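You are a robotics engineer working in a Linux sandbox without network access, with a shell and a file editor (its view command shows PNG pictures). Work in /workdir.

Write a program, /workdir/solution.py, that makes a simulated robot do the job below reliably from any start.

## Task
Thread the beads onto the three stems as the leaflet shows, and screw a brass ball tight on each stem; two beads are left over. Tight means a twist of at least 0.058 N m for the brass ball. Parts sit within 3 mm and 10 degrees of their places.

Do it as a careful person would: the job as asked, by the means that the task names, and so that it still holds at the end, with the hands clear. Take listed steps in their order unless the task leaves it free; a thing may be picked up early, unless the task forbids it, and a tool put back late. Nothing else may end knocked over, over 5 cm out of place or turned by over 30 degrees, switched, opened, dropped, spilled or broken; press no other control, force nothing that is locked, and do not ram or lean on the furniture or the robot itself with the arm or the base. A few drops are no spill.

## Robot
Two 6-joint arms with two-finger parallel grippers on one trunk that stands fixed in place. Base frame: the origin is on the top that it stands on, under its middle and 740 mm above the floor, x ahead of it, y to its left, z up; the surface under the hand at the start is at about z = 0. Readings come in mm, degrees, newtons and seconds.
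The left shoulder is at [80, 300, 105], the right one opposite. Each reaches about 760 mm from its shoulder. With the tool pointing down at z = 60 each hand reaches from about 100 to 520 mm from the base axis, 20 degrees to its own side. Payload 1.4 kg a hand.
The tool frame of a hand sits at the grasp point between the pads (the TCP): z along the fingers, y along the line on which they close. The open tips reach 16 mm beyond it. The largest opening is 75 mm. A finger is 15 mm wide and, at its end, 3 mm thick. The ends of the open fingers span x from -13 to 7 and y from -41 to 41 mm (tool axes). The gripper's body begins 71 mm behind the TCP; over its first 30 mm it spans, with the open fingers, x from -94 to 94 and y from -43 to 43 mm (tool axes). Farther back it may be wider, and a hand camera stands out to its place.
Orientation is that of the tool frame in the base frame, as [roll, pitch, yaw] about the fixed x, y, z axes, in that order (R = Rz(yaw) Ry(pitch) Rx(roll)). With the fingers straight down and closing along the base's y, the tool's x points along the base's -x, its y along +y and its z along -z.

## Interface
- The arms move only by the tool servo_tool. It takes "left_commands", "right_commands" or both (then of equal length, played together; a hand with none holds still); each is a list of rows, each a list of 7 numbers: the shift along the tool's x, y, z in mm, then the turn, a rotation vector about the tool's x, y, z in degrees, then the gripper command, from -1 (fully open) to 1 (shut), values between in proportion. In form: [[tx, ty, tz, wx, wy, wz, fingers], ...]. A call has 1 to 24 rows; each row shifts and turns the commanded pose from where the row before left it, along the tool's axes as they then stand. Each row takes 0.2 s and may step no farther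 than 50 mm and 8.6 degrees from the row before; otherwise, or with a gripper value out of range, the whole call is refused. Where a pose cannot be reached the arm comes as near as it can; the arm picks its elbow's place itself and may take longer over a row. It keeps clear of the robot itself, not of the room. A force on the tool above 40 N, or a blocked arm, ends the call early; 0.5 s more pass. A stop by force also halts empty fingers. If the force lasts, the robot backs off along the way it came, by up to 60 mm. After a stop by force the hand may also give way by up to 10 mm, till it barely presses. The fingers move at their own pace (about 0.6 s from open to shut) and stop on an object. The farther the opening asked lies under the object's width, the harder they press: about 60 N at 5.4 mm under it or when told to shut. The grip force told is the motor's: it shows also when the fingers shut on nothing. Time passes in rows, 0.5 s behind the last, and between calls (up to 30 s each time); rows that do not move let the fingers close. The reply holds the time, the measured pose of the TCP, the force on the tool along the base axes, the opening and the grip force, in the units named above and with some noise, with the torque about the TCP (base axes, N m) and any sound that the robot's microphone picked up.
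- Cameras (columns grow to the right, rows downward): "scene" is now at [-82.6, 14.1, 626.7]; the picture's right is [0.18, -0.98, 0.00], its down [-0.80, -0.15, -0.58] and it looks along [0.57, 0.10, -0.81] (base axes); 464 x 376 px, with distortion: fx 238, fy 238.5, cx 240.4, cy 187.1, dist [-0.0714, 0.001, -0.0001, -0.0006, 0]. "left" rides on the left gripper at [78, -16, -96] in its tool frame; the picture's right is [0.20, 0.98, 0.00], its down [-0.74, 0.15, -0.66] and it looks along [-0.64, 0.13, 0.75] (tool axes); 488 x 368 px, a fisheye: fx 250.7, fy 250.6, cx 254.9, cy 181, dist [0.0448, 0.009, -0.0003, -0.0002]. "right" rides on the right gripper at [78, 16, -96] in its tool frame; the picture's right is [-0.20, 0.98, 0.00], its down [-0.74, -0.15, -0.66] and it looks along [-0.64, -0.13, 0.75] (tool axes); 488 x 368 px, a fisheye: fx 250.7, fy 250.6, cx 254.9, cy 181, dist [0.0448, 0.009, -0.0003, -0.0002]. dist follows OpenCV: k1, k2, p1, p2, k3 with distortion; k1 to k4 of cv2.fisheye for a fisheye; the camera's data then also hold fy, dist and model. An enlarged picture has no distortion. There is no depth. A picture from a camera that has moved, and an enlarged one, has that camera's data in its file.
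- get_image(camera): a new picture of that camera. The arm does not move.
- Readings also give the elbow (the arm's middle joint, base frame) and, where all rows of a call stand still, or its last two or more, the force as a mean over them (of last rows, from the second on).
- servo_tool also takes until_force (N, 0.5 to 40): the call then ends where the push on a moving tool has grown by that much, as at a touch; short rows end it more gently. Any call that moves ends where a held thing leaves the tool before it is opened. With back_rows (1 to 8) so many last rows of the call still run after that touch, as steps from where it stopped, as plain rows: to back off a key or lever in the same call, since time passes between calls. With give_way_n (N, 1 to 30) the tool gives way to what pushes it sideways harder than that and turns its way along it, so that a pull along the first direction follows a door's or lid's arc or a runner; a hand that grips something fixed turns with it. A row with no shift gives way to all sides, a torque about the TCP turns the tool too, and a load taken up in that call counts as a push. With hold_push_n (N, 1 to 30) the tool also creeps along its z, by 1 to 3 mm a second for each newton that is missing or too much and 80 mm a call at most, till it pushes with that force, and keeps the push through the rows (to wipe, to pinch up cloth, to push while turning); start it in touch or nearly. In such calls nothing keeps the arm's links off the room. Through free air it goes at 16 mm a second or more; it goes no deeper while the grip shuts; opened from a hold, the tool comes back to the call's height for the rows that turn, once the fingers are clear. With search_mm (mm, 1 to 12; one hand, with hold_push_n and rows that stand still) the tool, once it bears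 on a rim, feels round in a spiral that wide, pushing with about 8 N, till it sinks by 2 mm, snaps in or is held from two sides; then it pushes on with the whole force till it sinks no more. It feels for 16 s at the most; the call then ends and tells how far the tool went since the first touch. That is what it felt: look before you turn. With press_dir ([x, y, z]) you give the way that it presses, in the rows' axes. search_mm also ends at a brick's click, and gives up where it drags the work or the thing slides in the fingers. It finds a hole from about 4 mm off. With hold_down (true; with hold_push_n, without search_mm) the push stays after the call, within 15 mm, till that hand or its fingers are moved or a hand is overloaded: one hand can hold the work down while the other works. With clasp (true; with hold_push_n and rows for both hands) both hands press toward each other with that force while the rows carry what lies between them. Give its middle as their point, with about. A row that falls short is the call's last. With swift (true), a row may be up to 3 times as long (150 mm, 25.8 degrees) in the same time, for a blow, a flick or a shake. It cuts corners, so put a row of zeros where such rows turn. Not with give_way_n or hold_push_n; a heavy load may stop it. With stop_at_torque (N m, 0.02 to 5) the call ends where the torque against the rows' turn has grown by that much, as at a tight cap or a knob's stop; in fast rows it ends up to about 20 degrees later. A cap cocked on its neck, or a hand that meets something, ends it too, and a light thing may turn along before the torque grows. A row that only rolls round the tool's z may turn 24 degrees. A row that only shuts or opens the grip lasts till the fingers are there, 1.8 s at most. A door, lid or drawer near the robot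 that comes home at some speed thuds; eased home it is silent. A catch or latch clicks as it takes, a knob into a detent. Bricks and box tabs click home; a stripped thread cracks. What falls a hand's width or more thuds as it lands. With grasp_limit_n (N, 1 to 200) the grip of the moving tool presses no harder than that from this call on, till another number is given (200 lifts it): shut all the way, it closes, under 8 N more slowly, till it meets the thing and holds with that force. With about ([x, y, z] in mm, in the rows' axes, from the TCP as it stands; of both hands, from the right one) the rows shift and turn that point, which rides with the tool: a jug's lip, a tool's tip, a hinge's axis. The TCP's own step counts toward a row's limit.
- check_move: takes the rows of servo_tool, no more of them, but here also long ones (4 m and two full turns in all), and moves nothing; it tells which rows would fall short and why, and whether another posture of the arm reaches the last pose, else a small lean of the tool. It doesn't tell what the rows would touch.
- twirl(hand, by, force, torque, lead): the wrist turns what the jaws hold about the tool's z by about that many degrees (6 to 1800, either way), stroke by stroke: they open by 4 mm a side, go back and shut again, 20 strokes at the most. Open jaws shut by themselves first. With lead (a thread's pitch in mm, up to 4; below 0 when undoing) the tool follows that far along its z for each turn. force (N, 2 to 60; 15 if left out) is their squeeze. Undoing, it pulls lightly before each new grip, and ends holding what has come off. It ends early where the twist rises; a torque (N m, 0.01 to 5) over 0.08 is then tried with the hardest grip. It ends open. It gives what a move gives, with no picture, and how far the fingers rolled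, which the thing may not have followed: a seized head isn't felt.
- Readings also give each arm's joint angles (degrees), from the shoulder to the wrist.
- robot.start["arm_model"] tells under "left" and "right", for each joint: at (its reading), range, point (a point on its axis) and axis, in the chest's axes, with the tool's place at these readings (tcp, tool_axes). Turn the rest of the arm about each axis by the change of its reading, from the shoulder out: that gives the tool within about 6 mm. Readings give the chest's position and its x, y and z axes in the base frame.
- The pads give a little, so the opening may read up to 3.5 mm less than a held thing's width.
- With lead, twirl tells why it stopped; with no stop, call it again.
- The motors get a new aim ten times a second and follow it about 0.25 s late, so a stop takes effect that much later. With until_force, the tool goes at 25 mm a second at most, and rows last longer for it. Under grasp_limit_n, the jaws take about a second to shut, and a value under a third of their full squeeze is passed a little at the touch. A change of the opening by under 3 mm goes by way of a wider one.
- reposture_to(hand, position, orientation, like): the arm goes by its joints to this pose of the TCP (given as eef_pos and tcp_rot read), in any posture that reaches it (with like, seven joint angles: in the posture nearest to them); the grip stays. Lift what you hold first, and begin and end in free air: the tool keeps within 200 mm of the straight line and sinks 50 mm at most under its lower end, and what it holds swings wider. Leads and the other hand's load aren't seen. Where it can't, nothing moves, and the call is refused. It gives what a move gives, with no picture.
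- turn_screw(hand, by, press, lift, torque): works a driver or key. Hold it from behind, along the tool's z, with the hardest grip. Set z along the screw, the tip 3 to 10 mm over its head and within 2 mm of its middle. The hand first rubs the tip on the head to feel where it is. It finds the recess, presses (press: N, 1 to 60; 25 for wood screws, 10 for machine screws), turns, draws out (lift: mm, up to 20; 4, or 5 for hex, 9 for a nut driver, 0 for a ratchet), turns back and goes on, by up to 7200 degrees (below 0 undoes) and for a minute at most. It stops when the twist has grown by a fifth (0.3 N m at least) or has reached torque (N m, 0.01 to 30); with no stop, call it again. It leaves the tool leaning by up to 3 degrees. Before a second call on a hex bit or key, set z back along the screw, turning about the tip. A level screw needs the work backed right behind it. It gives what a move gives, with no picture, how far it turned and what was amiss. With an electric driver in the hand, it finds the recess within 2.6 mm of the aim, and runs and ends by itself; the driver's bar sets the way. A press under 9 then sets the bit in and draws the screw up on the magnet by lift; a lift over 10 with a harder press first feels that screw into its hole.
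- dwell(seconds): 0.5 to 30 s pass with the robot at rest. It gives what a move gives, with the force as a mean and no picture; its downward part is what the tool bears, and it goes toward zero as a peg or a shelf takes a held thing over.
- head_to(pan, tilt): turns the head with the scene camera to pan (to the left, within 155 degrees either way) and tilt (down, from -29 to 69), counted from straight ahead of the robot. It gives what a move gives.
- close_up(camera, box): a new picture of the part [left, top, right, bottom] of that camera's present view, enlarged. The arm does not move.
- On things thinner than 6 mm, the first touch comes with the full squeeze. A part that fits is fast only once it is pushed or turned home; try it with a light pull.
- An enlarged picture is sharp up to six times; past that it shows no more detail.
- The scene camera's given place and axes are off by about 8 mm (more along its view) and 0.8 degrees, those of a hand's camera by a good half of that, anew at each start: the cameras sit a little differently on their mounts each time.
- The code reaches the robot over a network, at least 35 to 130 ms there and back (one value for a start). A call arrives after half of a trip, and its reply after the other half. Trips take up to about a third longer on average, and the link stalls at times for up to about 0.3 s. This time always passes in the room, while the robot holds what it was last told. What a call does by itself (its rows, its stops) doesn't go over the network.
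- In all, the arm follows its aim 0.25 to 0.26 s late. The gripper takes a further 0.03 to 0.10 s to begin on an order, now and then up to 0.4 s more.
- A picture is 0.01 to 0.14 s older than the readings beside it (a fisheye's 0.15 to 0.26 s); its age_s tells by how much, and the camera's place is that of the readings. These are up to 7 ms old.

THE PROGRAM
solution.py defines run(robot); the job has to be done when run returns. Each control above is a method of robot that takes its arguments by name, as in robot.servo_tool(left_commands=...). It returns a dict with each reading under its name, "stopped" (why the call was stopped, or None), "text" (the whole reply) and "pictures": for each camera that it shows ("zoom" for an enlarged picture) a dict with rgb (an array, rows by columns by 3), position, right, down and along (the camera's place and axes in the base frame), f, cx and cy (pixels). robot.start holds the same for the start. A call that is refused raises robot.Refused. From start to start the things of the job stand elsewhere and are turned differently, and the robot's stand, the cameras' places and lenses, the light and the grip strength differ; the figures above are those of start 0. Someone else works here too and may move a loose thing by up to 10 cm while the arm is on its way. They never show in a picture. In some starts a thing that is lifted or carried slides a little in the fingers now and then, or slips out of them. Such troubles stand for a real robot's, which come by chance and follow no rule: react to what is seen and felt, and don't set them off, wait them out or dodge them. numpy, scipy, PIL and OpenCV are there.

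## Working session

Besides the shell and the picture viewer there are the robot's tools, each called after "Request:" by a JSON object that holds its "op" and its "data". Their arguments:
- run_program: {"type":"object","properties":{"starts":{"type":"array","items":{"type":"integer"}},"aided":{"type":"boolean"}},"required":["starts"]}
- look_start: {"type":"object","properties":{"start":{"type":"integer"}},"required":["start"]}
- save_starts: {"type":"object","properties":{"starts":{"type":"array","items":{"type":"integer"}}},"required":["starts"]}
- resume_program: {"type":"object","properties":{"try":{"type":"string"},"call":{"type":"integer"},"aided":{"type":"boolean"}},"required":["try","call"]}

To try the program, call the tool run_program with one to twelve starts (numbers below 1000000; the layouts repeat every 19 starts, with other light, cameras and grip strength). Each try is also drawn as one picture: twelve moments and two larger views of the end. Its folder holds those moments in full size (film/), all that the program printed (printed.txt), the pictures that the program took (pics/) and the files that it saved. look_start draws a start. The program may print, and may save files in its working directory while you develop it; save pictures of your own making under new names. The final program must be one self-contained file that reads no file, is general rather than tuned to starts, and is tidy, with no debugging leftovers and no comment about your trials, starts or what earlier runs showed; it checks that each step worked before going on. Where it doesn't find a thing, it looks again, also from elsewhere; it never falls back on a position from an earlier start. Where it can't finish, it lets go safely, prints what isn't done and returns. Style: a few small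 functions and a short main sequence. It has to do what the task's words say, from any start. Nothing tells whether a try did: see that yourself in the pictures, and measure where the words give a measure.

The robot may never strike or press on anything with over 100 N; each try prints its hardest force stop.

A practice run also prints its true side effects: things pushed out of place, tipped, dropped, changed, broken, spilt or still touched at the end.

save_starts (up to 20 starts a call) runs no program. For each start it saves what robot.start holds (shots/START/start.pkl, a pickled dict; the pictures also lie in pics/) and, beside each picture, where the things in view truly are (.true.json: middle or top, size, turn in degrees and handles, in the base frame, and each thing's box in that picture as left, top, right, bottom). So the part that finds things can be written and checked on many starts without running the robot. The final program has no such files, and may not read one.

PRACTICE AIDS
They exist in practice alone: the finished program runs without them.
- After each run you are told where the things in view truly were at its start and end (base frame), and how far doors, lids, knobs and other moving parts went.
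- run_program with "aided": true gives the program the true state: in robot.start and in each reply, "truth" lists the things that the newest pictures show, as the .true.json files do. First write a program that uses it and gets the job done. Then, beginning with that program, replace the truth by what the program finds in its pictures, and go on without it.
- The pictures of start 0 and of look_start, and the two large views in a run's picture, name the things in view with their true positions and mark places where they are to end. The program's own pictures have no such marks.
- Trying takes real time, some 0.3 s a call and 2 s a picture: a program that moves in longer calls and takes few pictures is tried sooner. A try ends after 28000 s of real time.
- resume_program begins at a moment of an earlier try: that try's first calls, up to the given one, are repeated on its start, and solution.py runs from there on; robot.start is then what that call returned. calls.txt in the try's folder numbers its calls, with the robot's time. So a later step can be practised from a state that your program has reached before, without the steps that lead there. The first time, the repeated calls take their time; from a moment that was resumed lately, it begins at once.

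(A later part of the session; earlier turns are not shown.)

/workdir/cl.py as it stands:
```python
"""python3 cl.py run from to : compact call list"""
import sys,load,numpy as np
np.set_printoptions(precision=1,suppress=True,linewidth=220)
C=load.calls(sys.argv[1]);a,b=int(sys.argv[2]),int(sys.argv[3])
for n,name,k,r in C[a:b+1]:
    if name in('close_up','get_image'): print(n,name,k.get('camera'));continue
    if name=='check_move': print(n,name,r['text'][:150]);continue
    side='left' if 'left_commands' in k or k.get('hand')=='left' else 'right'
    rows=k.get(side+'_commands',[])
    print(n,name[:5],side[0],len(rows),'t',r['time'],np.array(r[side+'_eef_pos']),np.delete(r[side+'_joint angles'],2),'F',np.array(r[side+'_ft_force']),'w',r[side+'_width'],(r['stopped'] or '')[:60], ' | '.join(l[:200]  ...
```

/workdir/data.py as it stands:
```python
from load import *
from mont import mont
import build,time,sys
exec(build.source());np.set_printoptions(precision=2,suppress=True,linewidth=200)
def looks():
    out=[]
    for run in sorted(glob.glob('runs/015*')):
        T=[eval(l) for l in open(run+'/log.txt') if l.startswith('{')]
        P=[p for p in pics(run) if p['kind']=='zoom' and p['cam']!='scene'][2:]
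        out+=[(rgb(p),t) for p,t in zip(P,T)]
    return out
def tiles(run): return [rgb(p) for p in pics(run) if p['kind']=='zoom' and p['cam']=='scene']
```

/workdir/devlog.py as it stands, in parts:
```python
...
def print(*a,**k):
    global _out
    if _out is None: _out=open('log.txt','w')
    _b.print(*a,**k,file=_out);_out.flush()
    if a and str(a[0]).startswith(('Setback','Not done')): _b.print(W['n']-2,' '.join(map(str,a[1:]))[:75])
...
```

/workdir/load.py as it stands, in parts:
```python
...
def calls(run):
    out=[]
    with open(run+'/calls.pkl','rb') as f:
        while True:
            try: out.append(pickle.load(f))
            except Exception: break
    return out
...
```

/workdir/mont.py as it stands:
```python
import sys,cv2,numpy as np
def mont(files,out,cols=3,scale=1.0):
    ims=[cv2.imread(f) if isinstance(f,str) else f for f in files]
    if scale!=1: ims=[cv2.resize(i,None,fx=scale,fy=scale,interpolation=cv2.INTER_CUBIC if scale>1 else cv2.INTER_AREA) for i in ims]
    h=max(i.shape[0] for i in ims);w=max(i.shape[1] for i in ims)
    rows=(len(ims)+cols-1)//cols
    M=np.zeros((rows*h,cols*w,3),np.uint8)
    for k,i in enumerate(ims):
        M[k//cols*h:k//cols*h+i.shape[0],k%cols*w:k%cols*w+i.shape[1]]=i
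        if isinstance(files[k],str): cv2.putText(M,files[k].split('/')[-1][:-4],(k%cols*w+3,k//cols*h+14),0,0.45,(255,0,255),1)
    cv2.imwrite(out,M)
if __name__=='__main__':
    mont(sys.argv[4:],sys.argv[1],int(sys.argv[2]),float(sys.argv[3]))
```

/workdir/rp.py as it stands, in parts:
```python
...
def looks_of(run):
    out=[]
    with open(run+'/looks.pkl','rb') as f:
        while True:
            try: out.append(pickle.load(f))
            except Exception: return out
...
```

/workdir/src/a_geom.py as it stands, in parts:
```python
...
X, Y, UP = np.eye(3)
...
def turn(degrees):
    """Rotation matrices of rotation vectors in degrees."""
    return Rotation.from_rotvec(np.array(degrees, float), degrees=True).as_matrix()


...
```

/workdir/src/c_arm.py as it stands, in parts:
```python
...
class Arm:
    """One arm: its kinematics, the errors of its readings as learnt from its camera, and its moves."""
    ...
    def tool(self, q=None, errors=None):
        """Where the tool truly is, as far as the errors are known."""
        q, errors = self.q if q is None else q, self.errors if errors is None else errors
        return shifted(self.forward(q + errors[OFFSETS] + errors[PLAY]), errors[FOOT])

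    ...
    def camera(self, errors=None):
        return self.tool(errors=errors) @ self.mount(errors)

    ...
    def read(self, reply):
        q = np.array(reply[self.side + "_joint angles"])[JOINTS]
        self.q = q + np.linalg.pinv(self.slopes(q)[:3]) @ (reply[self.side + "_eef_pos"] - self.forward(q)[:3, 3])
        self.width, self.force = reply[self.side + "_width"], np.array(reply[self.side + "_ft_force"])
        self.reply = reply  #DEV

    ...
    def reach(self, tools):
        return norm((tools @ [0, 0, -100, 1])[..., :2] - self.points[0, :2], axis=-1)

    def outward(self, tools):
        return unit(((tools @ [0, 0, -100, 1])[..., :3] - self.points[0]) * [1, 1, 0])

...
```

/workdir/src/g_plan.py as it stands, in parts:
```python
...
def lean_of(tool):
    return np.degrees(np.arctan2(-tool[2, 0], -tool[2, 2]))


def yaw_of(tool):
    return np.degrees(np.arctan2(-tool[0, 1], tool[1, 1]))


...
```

```bash
cd /workdir && for s in 120 125 127 129 130 115 117 124 128; do echo == $s; grep -E "^STEP|plan|Setback|stopped|shut|set down|FETCH|survey" runs/029_start$s/log.txt | cut -c1-170 | head -50; done
```

```text
== 120
STEP -1_0 get_ready () t 0.0 call 0 19:59:50
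survey [316.05  56.61   0.  ] [0.   0.   0.42] 19 [(('blue', 'cube'), array([308., 247.,  20.]), 64, 0), (('blue', 'barrel'), array([310., -78.,  24.]), 79, 0), (('teal',
STEP 0_0 only_fetch (('brass', 'ball'), 1) t 94.0 call 58 20:01:51
survey [316.11  56.57   0.  ] [0.   0.   0.47] 18 [(('blue', 'cube'), array([308., 247.,  20.]), 59, 0), (('blue', 'barrel'), array([310., -78.,  24.]), 82, 0), (('teal',
  plan [351.88  86.09  44.9 ] 141 left 30.4 [ 50. -35.] [ 4.5 -0.  12.9] 31.8 [ 0.    0.   -0.63] lack 0
  plan [382.96  58.75  27.9 ] 0 right 15.3 [-60. -35.] [ 0.   0.  10.3] 31.8 [0. 0. 0.] lack 0
  plan [378.82  65.28  27.9 ] 0 right 12.1 [-60. -40.] [ 1.5  0.  11.6] 31.8 [ 0.  0. -3.] lack 0
   shut ball 16.6 12.8
  set down [ 325. -345.    0.] 8 [-130.  -32.]
  plan [ 325.  -345.    15.9] 0 right 8.4 [-60.  25.] [-1.5  0.   9. ] 31.8 [0. 0. 0.] lack 0
  plan [ 324.89 -344.9    15.9 ] 0 right 3.9 [-60.  25.] [-1.5 -0.   9. ] 31.8 [-2.23 -6.69 -1.84] lack 0
   shut ball 16.9 13.3
FETCHED
  set down [ 325. -345.    0.] 0 [-10.  22.]
STEP 1_0 stand_clear () t 339.9 call 146 20:10:03
survey [316.11  56.6    0.  ] [0.   0.   0.46] 20 [(('white', 'round'), array([ 516., -139.,   10.]), 4, 63), (('blue', 'cube'), array([308., 247.,  20.]), 57, 0), (('blu
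== 125
STEP -1_0 get_ready () t 0.0 call 0 20:00:18
survey [320.91 -90.19   0.  ] [0.   0.   0.29] 20 [(('blue', 'cube'), array([339., 108.,  20.]), 48, 0), (('blue', 'barrel'), array([ 315., -225.,   24.]), 49, 0), (('tea
STEP 0_0 put_on_stem (('yellow', 'barrel'), 0) t 90.2 call 60 20:02:31
  plan [ 412.04 -393.89    7.95] 90 right 19.2 [-85.  10.] [ 1.5  0.  10.3] 29.9 [0. 0. 0.] lack 0
  plan [ 412.01 -393.86    7.95] 90 right 23.0 [-86. -30.] [-1.5  0.  10.3] 29.9 [-1.87  1.7   0.54] lack 0
  plan [ 411.77 -393.67    7.95] 90 right 15.1 [-85.  -5.] [-1.5  0.  10.3] 29.9 [-2.93  2.69  1.1 ] lack 0
   shut barrel 14.9 10.9
  set down [145. -60.   0.] 87 [70. -5.]
  plan [145.   -60.     7.95] 90 left 20.4 [-110.   35.] [ 3.   0.  11.6] 29.9 [0. 0. 0.] lack 0
survey [320.87 -90.21   0.  ] [0.   0.   0.27] 20 [(('blue', 'cube'), array([340., 108.,  20.]), 44, 0), (('blue', 'barrel'), array([ 315., -225.,   24.]), 44, 0), (('tea
  plan [ 139.72 -162.76    7.95] 90 left 19.5 [-93.  40.] [ 3.   0.  11.6] 29.9 [0. 0. 0.] lack 0
  plan [ 139.75 -162.86    7.95] 90 left 13.1 [-95.  40.] [ 3.   0.  11.6] 29.9 [ 0.8  -2.33  0.13] lack 0
   shut barrel 15.0 9.9
  set down [325. 345.   0.] 19 [-110.  -29.]
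  plan [325.   345.    12.45] 0 left 8.0 [-40.  25.] [-1.5  0.   9. ] 29.9 [0. 0. 0.] lack 0
  plan [324.92 344.93  12.45] 0 left 3.6 [-40.  25.] [-1.5  0.   9. ] 29.9 [-1.98 -6.55 -3.2 ] lack 0
   shut barrel 15.3 13.3
STEP 1_0 only_fetch (('brass', 'ball'), 1) t 325.0 call 164 20:10:14
  plan [ 167.51 -301.42   15.9 ] 0 right 10.5 [-40.   0.] [-1.5  0.   9. ] 31.8 [0. 0. 0.] lack 0
  plan [ 167.47 -301.37   15.9 ] 0 right 5.7 [-40.   0.] [-1.5  0.   9. ] 31.8 [-5.58  0.84 -0.25] lack 0
   shut ball 16.9 11.9
  set down [145. -60.   0.] 0 [20. -0.]
   stopped: ["arm can: row 1 (row 1: the arm can't take that pose from this posture; short by 0.0 mm and 3.0 degrees)"]
  plan [145.  -60.   15.9] 0 right 2.7 [30. 20.] [-1.5  0.   9. ] 31.8 [0. 0. 0.] lack 0
  plan [144.89 -60.07  15.9 ] 0 right 2.5 [30. 25.] [-1.5  0.   9. ] 31.8 [-0.16 -0.33  1.81] lack 0
   shut ball 16.9 12.5
FETCHED
  set down [145. -60.   0.] 0 [50. 24.]
STEP 2_0 stand_clear () t 437.9 call 305 20:12:57
survey [320.86 -90.2    0.  ] [0.   0.   0.26] 19 [(('blue', 'cube'), array([340., 108.,  20.]), 43, 0), (('blue', 'barrel'), array([ 315., -225.,   24.]), 44, 0), (('tea
== 127
STEP -1_0 get_ready () t 0.0 call 0 20:00:15
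survey [311.85  50.54   0.  ] [ 0.    0.   -0.61] 20 [(('blue', 'cube'), array([307., 241.,  20.]), 62, 0), (('blue', 'barrel'), array([304., -84.,  24.]), 72, 0), (('tea
STEP 0_0 put_on_stem (('red', 'round'), 1) t 90.9 call 58 20:02:25
  plan [158.05 264.64   8.7 ] 0 left 10.7 [20.  0.] [-1.5 -0.   9. ] 34.6 [0. 0. 0.] lack 0
  plan [157.96 264.55   8.7 ] 0 left 5.7 [19.  0.] [-1.5  0.   9. ] 34.6 [-4.02  0.76  0.52] lack 0
   shut round 0.0 6.5
Setback: the fingers didn't close on the round
STEP 0_1 put_on_stem (('red', 'round'), 1) t 130.2 call 172 20:04:16
survey [311.85  50.54   0.  ] [ 0.    0.   -0.61] 20 [(('blue', 'cube'), array([307., 241.,  20.]), 56, 0), (('blue', 'barrel'), array([304., -84.,  24.]), 69, 0), (('tea
  plan [198.55 335.4    8.7 ] 0 left 8.1 [-30.  20.] [ 1.5  0.  10.3] 34.6 [0. 0. 0.] lack 0
  plan [198.47 335.3    8.7 ] 0 left 3.1 [-30.  25.] [ 1.5  0.  10.3] 34.6 [-3.99  0.38  0.59] lack 0
   stopped: ["rm can: row 1 (row 1: the arm would meet the robot's body; short by 4.0 mm and 1.0 degrees)"]
   shut round 19.8 12.3
STEP 1_0 stand_clear () t 214.1 call 227 20:07:15
== 129
STEP -1_0 get_ready () t 0.0 call 0 19:59:49
survey [263.71  -2.21   0.  ] [ 0.    0.   -0.25] 20 [(('blue', 'cube'), array([258., 188.,  20.]), 53, 0), (('blue', 'barrel'), array([ 299., -143.,   24.]), 43, 0), (('
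STEP 0_0 put_on_stem (('orange', 'disc'), 0) t 99.0 call 65 20:01:48
  plan [132.64 211.25   5.45] 0 left 13.1 [-10.   0.] [-1.5 -0.  12.9] 38.6 [0. 0. 0.] lack 0
  plan [132.53 211.14   5.45] 0 left 8.0 [-9.  0.] [-1.5  0.  12.9] 38.6 [-2.41  2.2  -1.9 ] lack 0
   shut disc 23.7 14.0
  set down [310. 390.   0.] 0 [60.  2.]
  plan [310.   390.     5.45] 0 left 5.6 [50. 15.] [ 3.   0.  12.9] 38.6 [0. 0. 0.] lack 0
  plan [309.85 389.85   5.45] 0 left 5.5 [50. 15.] [ 3.   0.  12.9] 38.6 [ 2.14  2.8  -0.62] lack 0
   shut disc 23.7 14.2
STEP 1_0 put_on_stem (('red', 'round'), 1) t 202.4 call 298 20:05:45
  plan [176.69 268.77  20.7 ] 0 right 16.2 [82. 30.] [ 0.   0.  11.6] 34.6 [0. 0. 0.] lack 0
  plan [246.78 141.94  20.7 ] 0 left 8.5 [-10.  25.] [ 1.5  0.  10.3] 34.6 [ 0.    0.   -1.01] lack 0
  plan [175.94 284.11  20.7 ] 0 right 15.7 [78. 35.] [ 1.5  0.  11.6] 34.6 [-0.5  -0.24 -0.69] lack 0
  plan [176.98 288.1   20.7 ] 0 right 9.4 [80. 35.] [ 1.5  0.  11.6] 34.6 [ 0.77 -2.8   0.31] lack 0
Setback: the hand doesn't get down to the red round
STEP 1_1 put_on_stem (('red', 'round'), 1) t 311.7 call 427 20:09:02
survey [263.74  -2.21   0.  ] [ 0.    0.   -0.29] 19 [(('blue', 'cube'), array([258., 188.,  20.]), 48, 0), (('blue', 'barrel'), array([ 300., -143.,   24.]), 50, 0), (('
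  plan [178.18 269.54  20.7 ] 0 right 15.1 [70. 35.] [ 1.5 -0.  11.6] 34.6 [0. 0. 0.] lack 0
  plan [246.75 142.1   20.7 ] 0 left 8.5 [-10.  25.] [ 1.5  0.  10.3] 34.6 [0.   0.   1.44] lack 0
  plan [179.23 283.54  20.7 ] 0 right 16.5 [98. 35.] [ 1.5  0.  11.6] 34.6 [-0.42 -0.19 -0.53] lack 0
Setback: the arm fell short of its aim
STEP 1_2 put_on_stem (('red', 'round'), 1) t 452.6 call 582 20:12:06
survey [263.74  -2.21   0.  ] [ 0.    0.   -0.29] 19 [(('blue', 'cube'), array([258., 188.,  20.]), 49, 0), (('blue', 'barrel'), array([ 300., -143.,   24.]), 49, 0), (('
  plan [177.81 269.78  20.7 ] 0 right 15.1 [70. 35.] [ 1.5 -0.  11.6] 34.6 [0. 0. 0.] lack 0
  plan [246.78 142.12  20.7 ] 0 left 8.5 [-10.  25.] [ 1.5  0.  10.3] 34.6 [-1.52  6.87  4.48] lack 0
  plan [180.74 276.83  20.7 ] 0 left 9.2 [88. 20.] [ 1.5 -0.  10.3] 34.6 [-0.61 -0.45 -0.69] lack 0
  plan [180.7  276.79  20.7 ] 0 left 4.2 [80. 20.] [ 1.5  0.  10.3] 34.6 [-6.44 -7.13 -0.2 ] lack 0
   shut round 20.1 15.5
STEP 2_0 put_on_stem (('teal', 'barrel'), 1) t 613.6 call 737 20:15:22
  plan [ 130.25 -173.7    12.45] 0 right 8.1 [10. 20.] [-1.5 -0.   9. ] 29.9 [0. 0. 0.] lack 0
  plan [ 130.24 -173.7    12.45] 0 right 2.7 [10. 25.] [-1.5  0.   9. ] 29.9 [-0.28  0.36 -0.79] lack 0
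   shut barrel 15.3 11.8
STEP 3_0 stand_clear () t 659.5 call 770 20:16:10
== 130
STEP -1_0 get_ready () t 0.0 call 0 19:59:45
survey [267.03 -56.01   0.  ] [0.   0.   0.01] 20 [(('blue', 'cube'), array([261., 134.,  20.]), 46, 0), (('blue', 'barrel'), array([ 261., -191.,   24.]), 47, 0), (('tea
STEP 0_0 put_on_stem (('red', 'round'), 1) t 91.1 call 61 20:01:32
  plan [178.85 255.63   8.7 ] 0 right 13.8 [70. 30.] [ 0.  -0.  11.6] 34.6 [0. 0. 0.] lack 0
  plan [178.83 255.61   8.7 ] 0 right 7.3 [70. 30.] [ 0.   0.  11.6] 34.6 [-2.05  0.55  7.3 ] lack 0
   shut round 19.8 11.5
STEP 1_0 only_fetch (('brass', 'ball'), 1) t 144.0 call 130 20:02:46
  plan [332.39 -52.85  27.9 ] 0 left 16.2 [-130.   40.] [-3.  0.  9.] 31.8 [0. 0. 0.] lack 0
  plan [329.73 -52.03  27.9 ] 0 left 10.9 [-129.   40.] [-3.   0.  11.6] 31.8 [ 0.    0.   -2.57] lack 0
   shut ball 16.6 11.7
FETCHED
  set down [310. 390.   0.] 8 [-10.  29.]
STEP 2_0 stand_clear () t 219.8 call 151 20:05:59
survey [267.   -55.95   0.  ] [0.   0.   0.01] 19 [(('blue', 'cube'), array([260., 134.,  20.]), 52, 0), (('blue', 'barrel'), array([ 260., -191.,   24.]), 47, 0), (('tea
== 115
STEP -1_0 get_ready () t 0.0 call 0 20:00:41
survey [316.99  62.82   0.  ] [0.   0.   0.69] 21 [(('blue', 'barrel'), array([312., -72.,  24.]), 58, 0), (('blue', 'cube'), array([287., 291.,  20.]), 42, 0), (('teal',
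STEP 0_0 only_fetch (('brass', 'ball'), 1) t 98.2 call 58 20:02:58
  plan [389.08  58.79  27.9 ] 0 left 10.1 [-110.   25.] [-1.5 -0.   9. ] 31.8 [0. 0. 0.] lack 0
  plan [388.49  57.4   27.9 ] 0 left 4.0 [-110.   25.] [-1.5  0.   9. ] 31.8 [0.   0.   1.38] lack 0
   shut ball 16.9 9.9
FETCHED
  set down [130. 105.   0.] 0 [-20.  25.]
STEP 1_0 stand_clear () t 153.5 call 80 20:05:00
survey [317.14  62.88   0.  ] [0.   0.   0.69] 21 [(('blue', 'barrel'), array([312., -72.,  24.]), 61, 0), (('blue', 'cube'), array([286., 291.,  20.]), 46, 0), (('teal',
== 117
STEP -1_0 get_ready () t 0.0 call 0 20:00:12
survey [303.62  57.45   0.  ] [0. 0. 0.] 20 [(('blue', 'cube'), array([297., 248.,  20.]), 42, 0), (('blue', 'barrel'), array([297., -77.,  24.]), 42, 0), (('teal', 'disc
STEP 0_0 put_on_stem (('red', 'round'), 1) t 94.2 call 61 20:02:28
  plan [165.65 312.11   8.7 ] 0 left 10.3 [50.  0.] [-1.5 -0.   9. ] 34.6 [0. 0. 0.] lack 0
  plan [165.54 311.96   8.7 ] 0 left 5.6 [50.  0.] [-1.5  0.   9. ] 34.6 [-7.3  -1.55 -0.19] lack 0
   shut round 19.8 13.7
  set down [310. 390.   0.] 0 [90.  2.]
  plan [310.  390.    8.7] 0 left 3.0 [80. 25.] [ 1.5  0.  10.3] 34.6 [0. 0. 0.] lack 0
  plan [309.88 389.89   8.7 ] 0 left 2.9 [70. 25.] [ 1.5 -0.  10.3] 34.6 [-1.38  2.14 -1.08] lack 0
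   shut round 19.9 13.8
STEP 1_0 put_on_stem (('white', 'disc'), 2) t 185.4 call 192 20:05:27
  plan [380.93 -11.39  17.45] 0 left 13.4 [-110.   25.] [ 4.5 -0.  12.9] 38.6 [0. 0. 0.] lack 0
  plan [381.5   -9.91  17.45] 0 left 8.5 [-107.   25.] [ 4.5  0.  12.9] 38.6 [0.03 0.08 1.37] lack 0
   shut disc 23.9 9.1
STEP 2_0 stand_clear () t 242.4 call 221 20:07:17
== 124
STEP -1_0 get_ready () t 0.0 call 0 20:00:16
survey [275.52 -26.72   0.  ] [ 0.    0.   -0.23] 20 [(('blue', 'cube'), array([269., 163.,  20.]), 49, 0), (('blue', 'barrel'), array([ 278., -183.,   24.]), 48, 0), (('
STEP 0_0 put_on_stem (('red', 'round'), 1) t 103.7 call 65 20:02:34
  plan [152.47 253.1    8.7 ] 0 right 16.1 [140.  35.] [ 3.  -0.  10.3] 34.6 [0. 0. 0.] lack 0
  plan [152.45 253.08   8.7 ] 0 right 9.4 [140.  35.] [ 3.   0.  10.3] 34.6 [-2.13  1.06  4.64] lack 0
   shut round 19.8 13.4
STEP 1_0 stand_clear () t 168.0 call 140 20:04:28
== 128
STEP -1_0 get_ready () t 0.0 call 0 20:00:40
survey [ 310.06 -149.82    0.  ] [0.   0.   0.04] 21 [(('blue', 'cube'), array([304.,  41.,  20.]), 51, 0), (('blue', 'barrel'), array([ 303., -285.,   24.]), 36, 0), (('
STEP 0_0 put_on_stem (('teal', 'barrel'), 1) t 100.7 call 66 20:03:02
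  plan [ 189.4  -345.58    7.95] 90 right 23.2 [-93.  10.] [ 1.5  0.  10.3] 30.899999999999995 [0. 0. 0.] lack 0
  plan [ 189.4  -345.58    7.95] 90 right 19.1 [-92.  30.] [ 1.5  0.  11.6] 30.899999999999995 [-0.57  1.6  -0.36] lack 0
   shut barrel 25.0 15.2
  set down [ 130. -105.    0.] 91 [160.  10.]
  plan [ 130.   -105.      7.94] 90 left 24.5 [-111.   30.] [ 4.5 -0.  12.9] 29.9 [0. 0. 0.] lack 0
  plan [ 129.66 -104.97    7.95] 90 left 18.1 [-114.   30.] [ 4.5 -0.  12.9] 29.9 [-2.07  0.18 -0.06] lack 0
   shut barrel 14.8 13.1
  set down [325. 315.   0.] 87 [-0. 30.]
  plan [325.   315.     7.95] 90 left 12.2 [ 1. 40.] [ 3.   0.  11.6] 29.9 [0. 0. 0.] lack 0
  plan [325.   315.     7.95] 90 left 12.2 [ 0. 40.] [ 3.  -0.  11.6] 29.9 [-1.66 -1.34 -2.01] lack 0
   shut barrel 14.6 13.1
  set down [325. 315.   0.] 161 [120. -33.]
  plan [325.   315.    12.45] 0 left 11.7 [60. 35.] [-1.5  0.   9. ] 29.9 [0. 0. 0.] lack 0
  plan [324.92 314.93  12.45] 0 left 7.2 [60. 35.] [-1.5 -0.   9. ] 29.9 [-1.15  7.15 -1.3 ] lack 0
   shut barrel 14.9 15.5
STEP 1_0 stand_clear () t 311.9 call 169 20:09:04
```

```bash
cd /workdir && sed -n "/STEP 1_0/,/STEP 1_2/p" runs/029_start129/log.txt | grep -v "check_move\|survey" | cut -c1-220; grep calibrated runs/029_start129/log.txt; python3 cl.py runs/029_start129 408 427 | cut -c1-250 | grep -v check_move; python3 cl.py runs/029_start129 570 583 | cut -c1-250 | grep -v check_move
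```

```text
STEP 1_0 put_on_stem (('red', 'round'), 1) t 202.4 call 298 20:05:45
  plan [176.69 268.77  20.7 ] 0 right 16.2 [82. 30.] [ 0.   0.  11.6] 34.6 [0. 0. 0.] lack 0
   fit 24 look 1 [-1.44 12.52  0.98] 41 [('red double-cone', 33), ('red barrel', 28), ('red round', 26)]
  plan [246.78 141.94  20.7 ] 0 left 8.5 [-10.  25.] [ 1.5  0.  10.3] 34.6 [ 0.    0.   -1.01] lack 0
   fit 25 look 2 [-1.5  -0.72  0.01] 1 [('red double-cone', 78), ('red round', 52), ('red barrel', 12)]
   TRUE look ('red', 'double-cone') depth -0.1 across [1.15 0.63 1.21] tilt 0 1
  plan [175.94 284.11  20.7 ] 0 right 15.7 [78. 35.] [ 1.5  0.  11.6] 34.6 [-0.5  -0.24 -0.69] lack 0
   fit 26 look 1 [-0.07 -3.77  2.29] 42 [('red double-cone', 35), ('red round', 23), ('red barrel', 19)]
  plan [176.98 288.1   20.7 ] 0 right 9.4 [80. 35.] [ 1.5  0.  11.6] 34.6 [ 0.77 -2.8   0.31] lack 0
   nudge [-0.48 -1.23 -0.91]
   nudge [-0.48 -1.23 -5.91]
   nudge [-0.55 -1.43 -4.6 ]
   nudge [-0.45 -1.53 -4.59]
   nudge [-1.17 -5.52 -4.49]
   nudge [-0.96 -5.44 -4.38]
Setback: the hand doesn't get down to the red round
STEP 1_1 put_on_stem (('red', 'round'), 1) t 311.7 call 427 20:09:02
   fit 27 scene base [1.   0.85 0.91 0.84] [ 6.73  1.81  0.    0.   -0.   -0.04]
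   fit 29 on stem -36 [ 2.28 -1.68  2.61]
   fit 30 on stem -32 [2.21 1.61 2.53]
  plan [178.18 269.54  20.7 ] 0 right 15.1 [70. 35.] [ 1.5 -0.  11.6] 34.6 [0. 0. 0.] lack 0
   fit 31 look 1 [ 0.1  11.96  2.14] 6 [('red double-cone', 36), ('red round', 36), ('red barrel', 27)]
  plan [246.75 142.1   20.7 ] 0 left 8.5 [-10.  25.] [ 1.5  0.  10.3] 34.6 [0.   0.   1.44] lack 0
   fit 32 look 2 [-1.28 -0.58  0.17] 0 [('red double-cone', 79), ('red round', 54), ('red barrel', 16)]
   TRUE look ('red', 'double-cone') depth -0.1 across [0.97 0.34 1.04] tilt 0 0
  plan [179.23 283.54  20.7 ] 0 right 16.5 [98. 35.] [ 1.5  0.  11.6] 34.6 [-0.42 -0.19 -0.53] lack 0
Setback: the arm fell short of its aim
STEP 1_2 put_on_stem (('red', 'round'), 1) t 452.6 call 582 20:12:06
calibrated left 2 4 [ 0.81 -0.12  0.06  0.99  0.46 -2.69 -0.05  0.02  0.11  0.01  0.14 -0.03  2.94 -8.41 -0.96  2.71 -1.18 -2.53 -0.09 -0.15  0.42]
calibrated right 2 4 [ 0.28  0.5   0.67  3.33  0.95 -3.51  0.17 -0.01  0.04  0.09  0.19 -0.12 11.51 -4.67 -0.33  0.24 -3.04 -3.81 -0.11  0.36 -0.22]
411 repos l 0 t 274.2 [238.2 147.4  80.3] [ 44.1 -20.4 132.   46.6 103.5  34.9] F [-0.5  0.6 -0.6] w 34.8  
412 servo l 19 t 278.6 [192.7 545.8 223.4] [-62.4  -4.   85.6  77.7  89.    1.4] F [-1.5 -5.  -5.8] w 34.8  
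414 servo r 1 t 279.7 [ 192.1 -538.8  228.1] [-62.3  -8.3  89.   75.   88.5   2.1] F [ 2.3 -2.5  2.6] w 35.2  
415 repos r 0 t 280.5 [ 192.7 -538.5  228. ] [-62.2  -8.3  89.   75.   88.4   2.1] F [ 0.2 -0.1  0. ] w 35.2  
416 servo r 4 t 282.1 [ 218.2 -580.6  329.2] [-61.9   3.2  55.4  84.4  88.2   2.5] F [ 0.   5.2 -7. ] w 35.2  
417 servo r 24 t 287.7 [378.4  63.7 158.2] [48.1 46.2 31.6 81.1 89.4  5.7] F [-10.3 -11.3  -7.9] w 35.2  
418 servo r 7 t 289.7 [137.7 175.3  80.1] [80.1 57.5 28.4 84.1 89.9  6.3] F [ -3.4 -13.4  -4.5] w 35.2  
419 servo r 12 t 292.7 [164.7 290.8  93.8] [79.8 54.  39.1 47.6 90.8  5.6] F [ 0.7 12.   1.9] w 35.2  
420 close_up right
422 servo r 11 t 304.8 [167.2 301.9  53.8] [79.4 56.2 44.2 39.8 89.2  3.6] F [-1.2  1.7  3.3] w 35.2  
423 servo r 4 t 306.2 [167.3 302.1  52.5] [79.4 56.2 44.5 39.4 89.1  3.6] F [-2.  -8.5  2.7] w 35.2  
424 servo r 4 t 307.5 [167.2 302.2  52.5] [79.4 56.3 44.5 39.4 89.1  3.6] F [-1.5 -2.7  5.2] w 35.2  
425 servo r 4 t 308.9 [167.9 305.9  52.6] [79.4 56.3 44.8 38.1 89.1  3.6] F [0.6 8.7 9.4] w 35.2  
426 servo r 4 t 310.3 [167.7 305.8  52.5] [79.4 56.1 45.2 37.8 89.   3.5] F [ 0.6 11.  10. ] w 34.9  
427 servo r 4 t 311.7 [167.4 305.5  52.1] [79.4 56.1 45.3 37.8 88.9  3.5] F [-1.6 -0.4  6.1] w 35.1  
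574 repos l 0 t 435.1 [234.7 148.6  82. ] [ 44.4 -21.2 132.1  47.4 103.4  35. ] F [-0.4  0.6 -1.1] w 34.8  
575 servo l 19 t 439.5 [193.  546.9 222.7] [-62.3  -3.8  85.5  77.5  89.3   1.5] F [-2.3 -4.1 -6.7] w 34.8  
577 servo r 1 t 440.5 [ 191.9 -538.9  230. ] [-62.4  -8.   88.2  75.5  88.4   1.6] F [ 3.4 -3.7  2.7] w 35.1  
578 repos r 0 t 441.2 [ 192.2 -539.   229.9] [-62.3  -8.   88.2  75.5  88.5   1.7] F [0.3 0.5 0.5] w 35.1  
579 servo r 24 t 446.7 [465.6 -37.1 205.4] [30.6 30.1 51.5 64.6 81.  -8.6] F [-9.8 -4.8 -6.8] w 35.1  
580 servo r 12 t 449.7 [163.2 262.4 164.3] [ 76.8  49.5  31.1  59.9  76.9 -13.6] F [-2.3 -7.7 -2.3] w 35.1  
581 servo r 8 t 451.8 [171.4 288.6  67.6] [ 76.7  60.8  30.6  53.6  76.8 -14.3] F [ 2.4 11.5  2.5] w 35.1  
582 repos r 0 t 452.6 [170.2 288.7  67. ] [ 76.8  60.8  30.8  53.5  76.8 -14.2] F [-0.4 -1.6  0. ] w 35.1  
583 repos r 0 t 453.4 [169.7 288.7  66.7] [ 76.8  60.9  30.6  53.7  76.8 -14.2] F [1.9 8.8 2.1] w 35.1  
```

```bash
cd /workdir && python3 mont.py v/a.png 3 1 runs/029_start129/fits/024* runs/029_start129/fits/026* runs/029_start129/fits/031* runs/029_start129/fits/03[345]*
```

```text
(no output)
```

View /workdir/v/a.png

```text
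read_image /workdir/v/a.png failed: ret.returncode=1, ret.stderr=b'convert: the picture is 6480x2160 pixels; each side may be at most 4096\n'
```

```bash
cd /workdir && python3 mont.py v/a.png 3 1 runs/029_start129/fits/024* runs/029_start129/fits/026* runs/029_start129/fits/031*; ls runs/029_start129/fits | tail -22 | tr '\n' ' '
```

```text
031_look.jpg 032_look.jpg 033_scene_base.jpg 034_plan.jpg 035_on_stem.jpg 036_on_stem.jpg 037_look.jpg 038_look.jpg 039_look.jpg 040_in_hand.jpg 041_base.jpg 042_base.jpg 043_in_hand.jpg 044_in_hand.jpg 045_on_stem.jpg 046_look.jpg 047_in_hand.jpg 048_base.jpg 049_base.jpg 050_in_hand.jpg 051_in_hand.jpg 052_on_stem.jpg 
```

View /workdir/v/a.png

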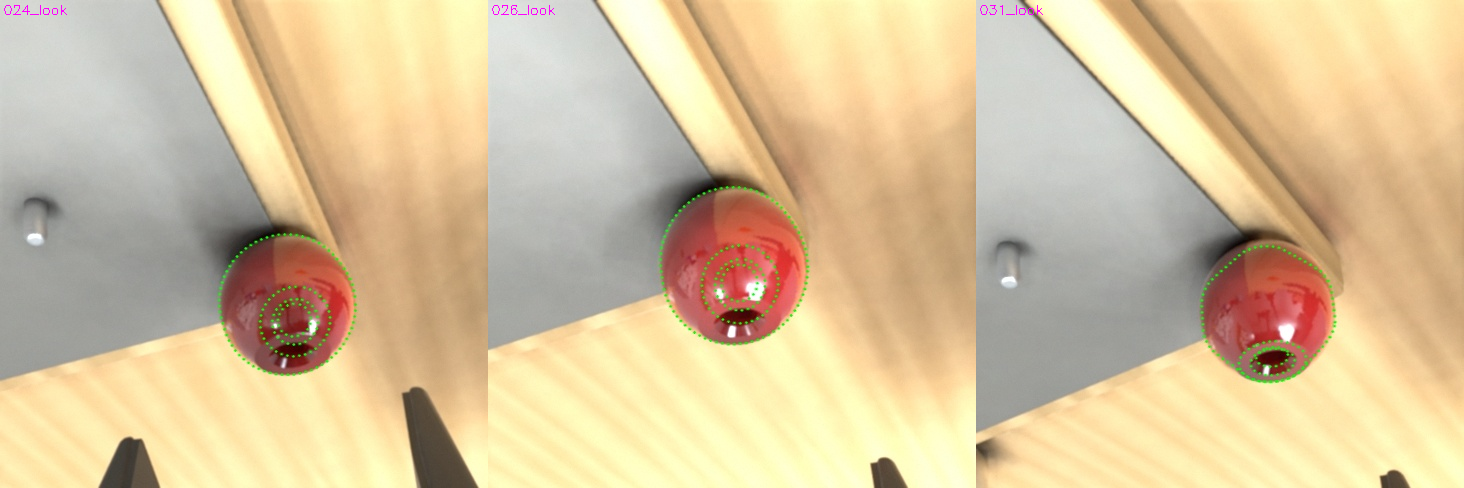

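```bash
cd /workdir && cat t_zerr.py | head -30; cat > t_reach.py <<'E'
exec(open('rp.py').read())
D=[]
for run in sorted(glob.glob('runs/02[789]_*')):
    start=calls(run)[0][3]
    for c,p in start['pictures'].items(): p['rgb']=np.zeros((368,488,3),np.uint8)
    class R: pass
    R.start=start;A={s:Arm(R,s) for s in('left','right')};last=None
    for l in looks_of(run):
        if l['what']!='look' or l['truth'] is None or l['score']<45: continue
        a=A[l['side']];a.q,a.errors=l['q'],l['errors'];e=l['pose'][:3,3]-l['truth']
        key=(l['kind'],l['side'],round(l['truth'][0]/20))
        if key==last: continue
        last=key;T=a.tool();o=a.outward(T)
        D.append(dict(run=run,side=l['side'],q=l['q'],e=e,r=a.reach(T),rad=e@o,tan=e@np.cross(UP,o),at=l['pose'][:3,3],errors=l['errors'],cam=a.camera()[:3,3],lean=lean_of(turn(-yaw_of(T)*UP)@T[:3,:3]),yaw=yaw_of(T)-np.degrees(np.arctan2(o[1],o[0]))))
pickle.dump(D,open('reach.pkl','wb'))
r=np.array([d['r'] for d in D]);V=np.array([[d['rad'],d['tan'],d['e'][2]] for d in D])
for a,b in zip([0,110,150,200,250,300,350,400,450,500],[110,150,200,250,300,350,400,450,500,700]):
    m=(r>=a)&(r<b)
    if m.any(): print(a,b,m.sum(),V[m].mean(0),V[m].std(0))
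E
export OMP_NUM_THREADS=1 OPENBLAS_NUM_THREADS=1; python3 t_reach.py
```

```text
exec(open('rp.py').read())
rows=[]
for run in sorted(glob.glob('runs/025*')+glob.glob('runs/024*')):
    start=calls(run)[0][3]
    for c,p in start['pictures'].items(): p['rgb']=np.zeros((368,488,3),np.uint8)
    class R: pass
    R.start=start
    A={s:Arm(R,s) for s in('left','right')}
    for l in looks_of(run):
        if l['what']!='look' or l['truth'] is None or l['score']<40: continue
        a=A[l['side']];a.q,a.errors=l['q'],l['errors']
        e=l['pose'][:3,3]-l['truth'];way=unit(l['truth']-a.camera()[:3,3])
        out=a.outward(a.tool())
        rows.append([*a.q,*e,e@way,e@out,a.reach(a.tool()),lean_of(a.tool())])
R=np.array(rows);print(len(R))
for k,name,edges in((2,'elbow',range(20,180,15)),(12,'lean',range(-45,46,15)),(0,'j1',range(-120,121,30))):
    print(name)
    for a,b in zip(edges,edges[1:]):
        m=(R[:,k]>=a)&(R[:,k]<b)
        if m.sum(): print(' ',a,b,m.sum(),'z',R[m,8].mean().round(1),R[m,8].std().round(1),'max',np.abs(R[m,8]).max().round(1),'out',R[m,10].mean().round(1),R[m,10].std().round(1))
0 110 4 [-2.67 -0.16 -0.55] [2.48 0.25 0.53]
110 150 37 [-2.44  0.03 -0.62] [2.21 1.35 1.09]
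150 200 64 [-1.13  0.24 -0.57] [1.33 1.81 1.13]
200 250 102 [-1.38  0.52 -0.92] [1.87 2.12 1.42]
250 300 69 [-1.71 -0.01 -1.92] [1.73 1.77 1.34]
300 350 39 [-2.54 -0.14 -1.76] [1.64 2.13 1.85]
350 400 25 [-0.93  0.66 -0.39] [2.43 1.74 2.51]
400 450 13 [0.86 1.29 1.73] [1.31 2.36 2.15]
450 500 19 [ 2.04 -0.96  3.71] [1.17 1.92 2.21]
500 700 7 [2.45 0.65 3.93] [1.48 2.21 1.58]
```

```bash
cd /workdir && wc -l src/* && cat build.py && cat dev/state.py dev/m1.py dev/m2.py
```

```text
   86 src/a_geom.py
  133 src/b_track.py
  181 src/c_arm.py
   78 src/d_see.py
  215 src/e_things.py
  182 src/f_survey.py
  231 src/g_plan.py
  121 src/h_move.py
  141 src/i_look.py
  268 src/j_job.py
 1636 total
"""python3 build.py [dev/main.py]  -> solution.py (dev build with a dev main + recorder, or the final build)"""
import sys,glob,re
def source(dev=True):
    s=''.join(open(f).read() for f in sorted(glob.glob('/workdir/src/*.py')))
    if not dev: s=''.join(l for l in s.splitlines(True) if '#DEV' not in l)
    return s
if __name__=='__main__':
    if sys.argv[1:]==['final']: s=source(False)
    else: s=source()+'\nnp.set_printoptions(precision=2,suppress=True,linewidth=200)\n'+''.join(open(f).read() for f in sys.argv[1:])+open('devlog.py').read()
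    compile(s,'solution.py','exec');open('solution.py','w').write(s);print(len(s.splitlines()),'lines')
import pickle,base64
W={'n':0}
def dump_state(arms,table,tag,**extra):
    d=dict(n=REC.n,arms=[{**{k:getattr(a,k) for k in ('errors','spread','aim','grip','q','width')},'held':a.held and (a.held.kind,a.held.pose)} for a in arms],
        table={k:getattr(table,k) for k in ('base','board','leaflet','eye')},stacks=[[(t.kind,t.pose) for t in s] for s in table.stacks],
        sightings=[[(t.kind,t.pose,t.score) for t in s] for s in table.sightings],base0=table.board,**extra)
    import os;os.makedirs('states',exist_ok=True);pickle.dump(d,open(f'states/{tag}.pkl','wb'))
def STEP(arms,table,step,what,again):
    W['table']=table;W['n']+=not again;tag=f"{W['n']-2}_{again}"
    print('STEP',tag,step.__name__,what,'t',max(a.reply['time'] for a in arms),'call',REC.n,_t.strftime('%H:%M:%S'));dump_state(arms,table,tag)
    W['fails']=W.get('fails',0)+bool(again)
    if W['fails']>W.get('most',99): raise RuntimeError('too many setbacks')
def true_place(kind,near):
    B0=W['table'].board;b=B0[:3,3];B=np.array([min((315,265),key=lambda x:abs(x-b[0])),min((55,5,-45,-95,-145),key=lambda y:abs(y-b[1])),0.])
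    T=[(apply(B0,np.array(t['centre'])-B+3.5*UP*(kind==BALL)),t) for t in REC.truth if t['name'].startswith(' '.join(kind))]
    T=[t for t in T if norm(t[0]-near)<25]
    return T[0] if T else (None,None)
def CHECK(arm,thing,what,prior):
    F=arm.tool() if what=='hand' else np.eye(4);at=apply(F,thing.centre);t,full=true_place(thing.kind,at);way=unit(at-arm.camera()[:3,3]);tb=W['table']
    pickle.dump(dict(what=what,n=REC.n,side=arm.side,kind=thing.kind,pose=thing.pose,score=thing.score,truth=t,full=full,q=arm.q,tool=arm.tool(),errors=arm.errors,width=arm.width,prior=(prior.kind,prior.pose),shown=len(SHOWN),stacks=[[(x.kind,x.pose) for x in s] for s in tb.stacks],base=tb.base,board=tb.board),open('looks.pkl','ab'))
    if t is None: return
    d=(t-at)@way;print('   TRUE',what,thing.kind,'depth',round(d,1),'across',t-at-d*way,'tilt',full['tilt'],round(angle((F@thing.pose)[:3,2],UP)))
W['most']=14
W['most']=14
def only_fetch(arms,table,again,kind,stem):
    arm=fetch(arms,table,kind,stem);print('FETCHED')
    set_down(arms,arm,table)
def run(robot):
    arms,table=[Arm(robot,side) for side in("left","right")],Table()
    persist(arms,table,get_ready)
    def hard(t):
        b=apply(inv(table.base),t.centre)
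        return min(norm(t.centre[:2]-a.points[0,:2]) for a in arms)<150 or 0<b[0]<85 and abs(b[1])<90 or t.shape=='barrel' and abs(t.pose[2,2])<.5
    steps=[(put_on_stem,k,s) for s in range(3) for k in STACKS[s] if any(hard(t) for t in table.loose(k))]
    balls=[t.centre.copy() for t in table.loose(BALL)];easy=[t.centre.copy() for t in table.loose(BALL) if not hard(t)]
    _b.print('hard',[s[1] for s in steps],len(balls),len(easy))
    if len(easy)<3:
        loose=table.loose
        table.loose=lambda kind:[t for t in loose(kind) if kind!=BALL or all(norm(t.centre-e)>25 for e in easy)]
        steps.append((only_fetch,BALL,1))
    for s in steps:
        if not persist(arms,table,*s): _b.print('FAILED',s[1])
    persist(arms,table,stand_clear)
```

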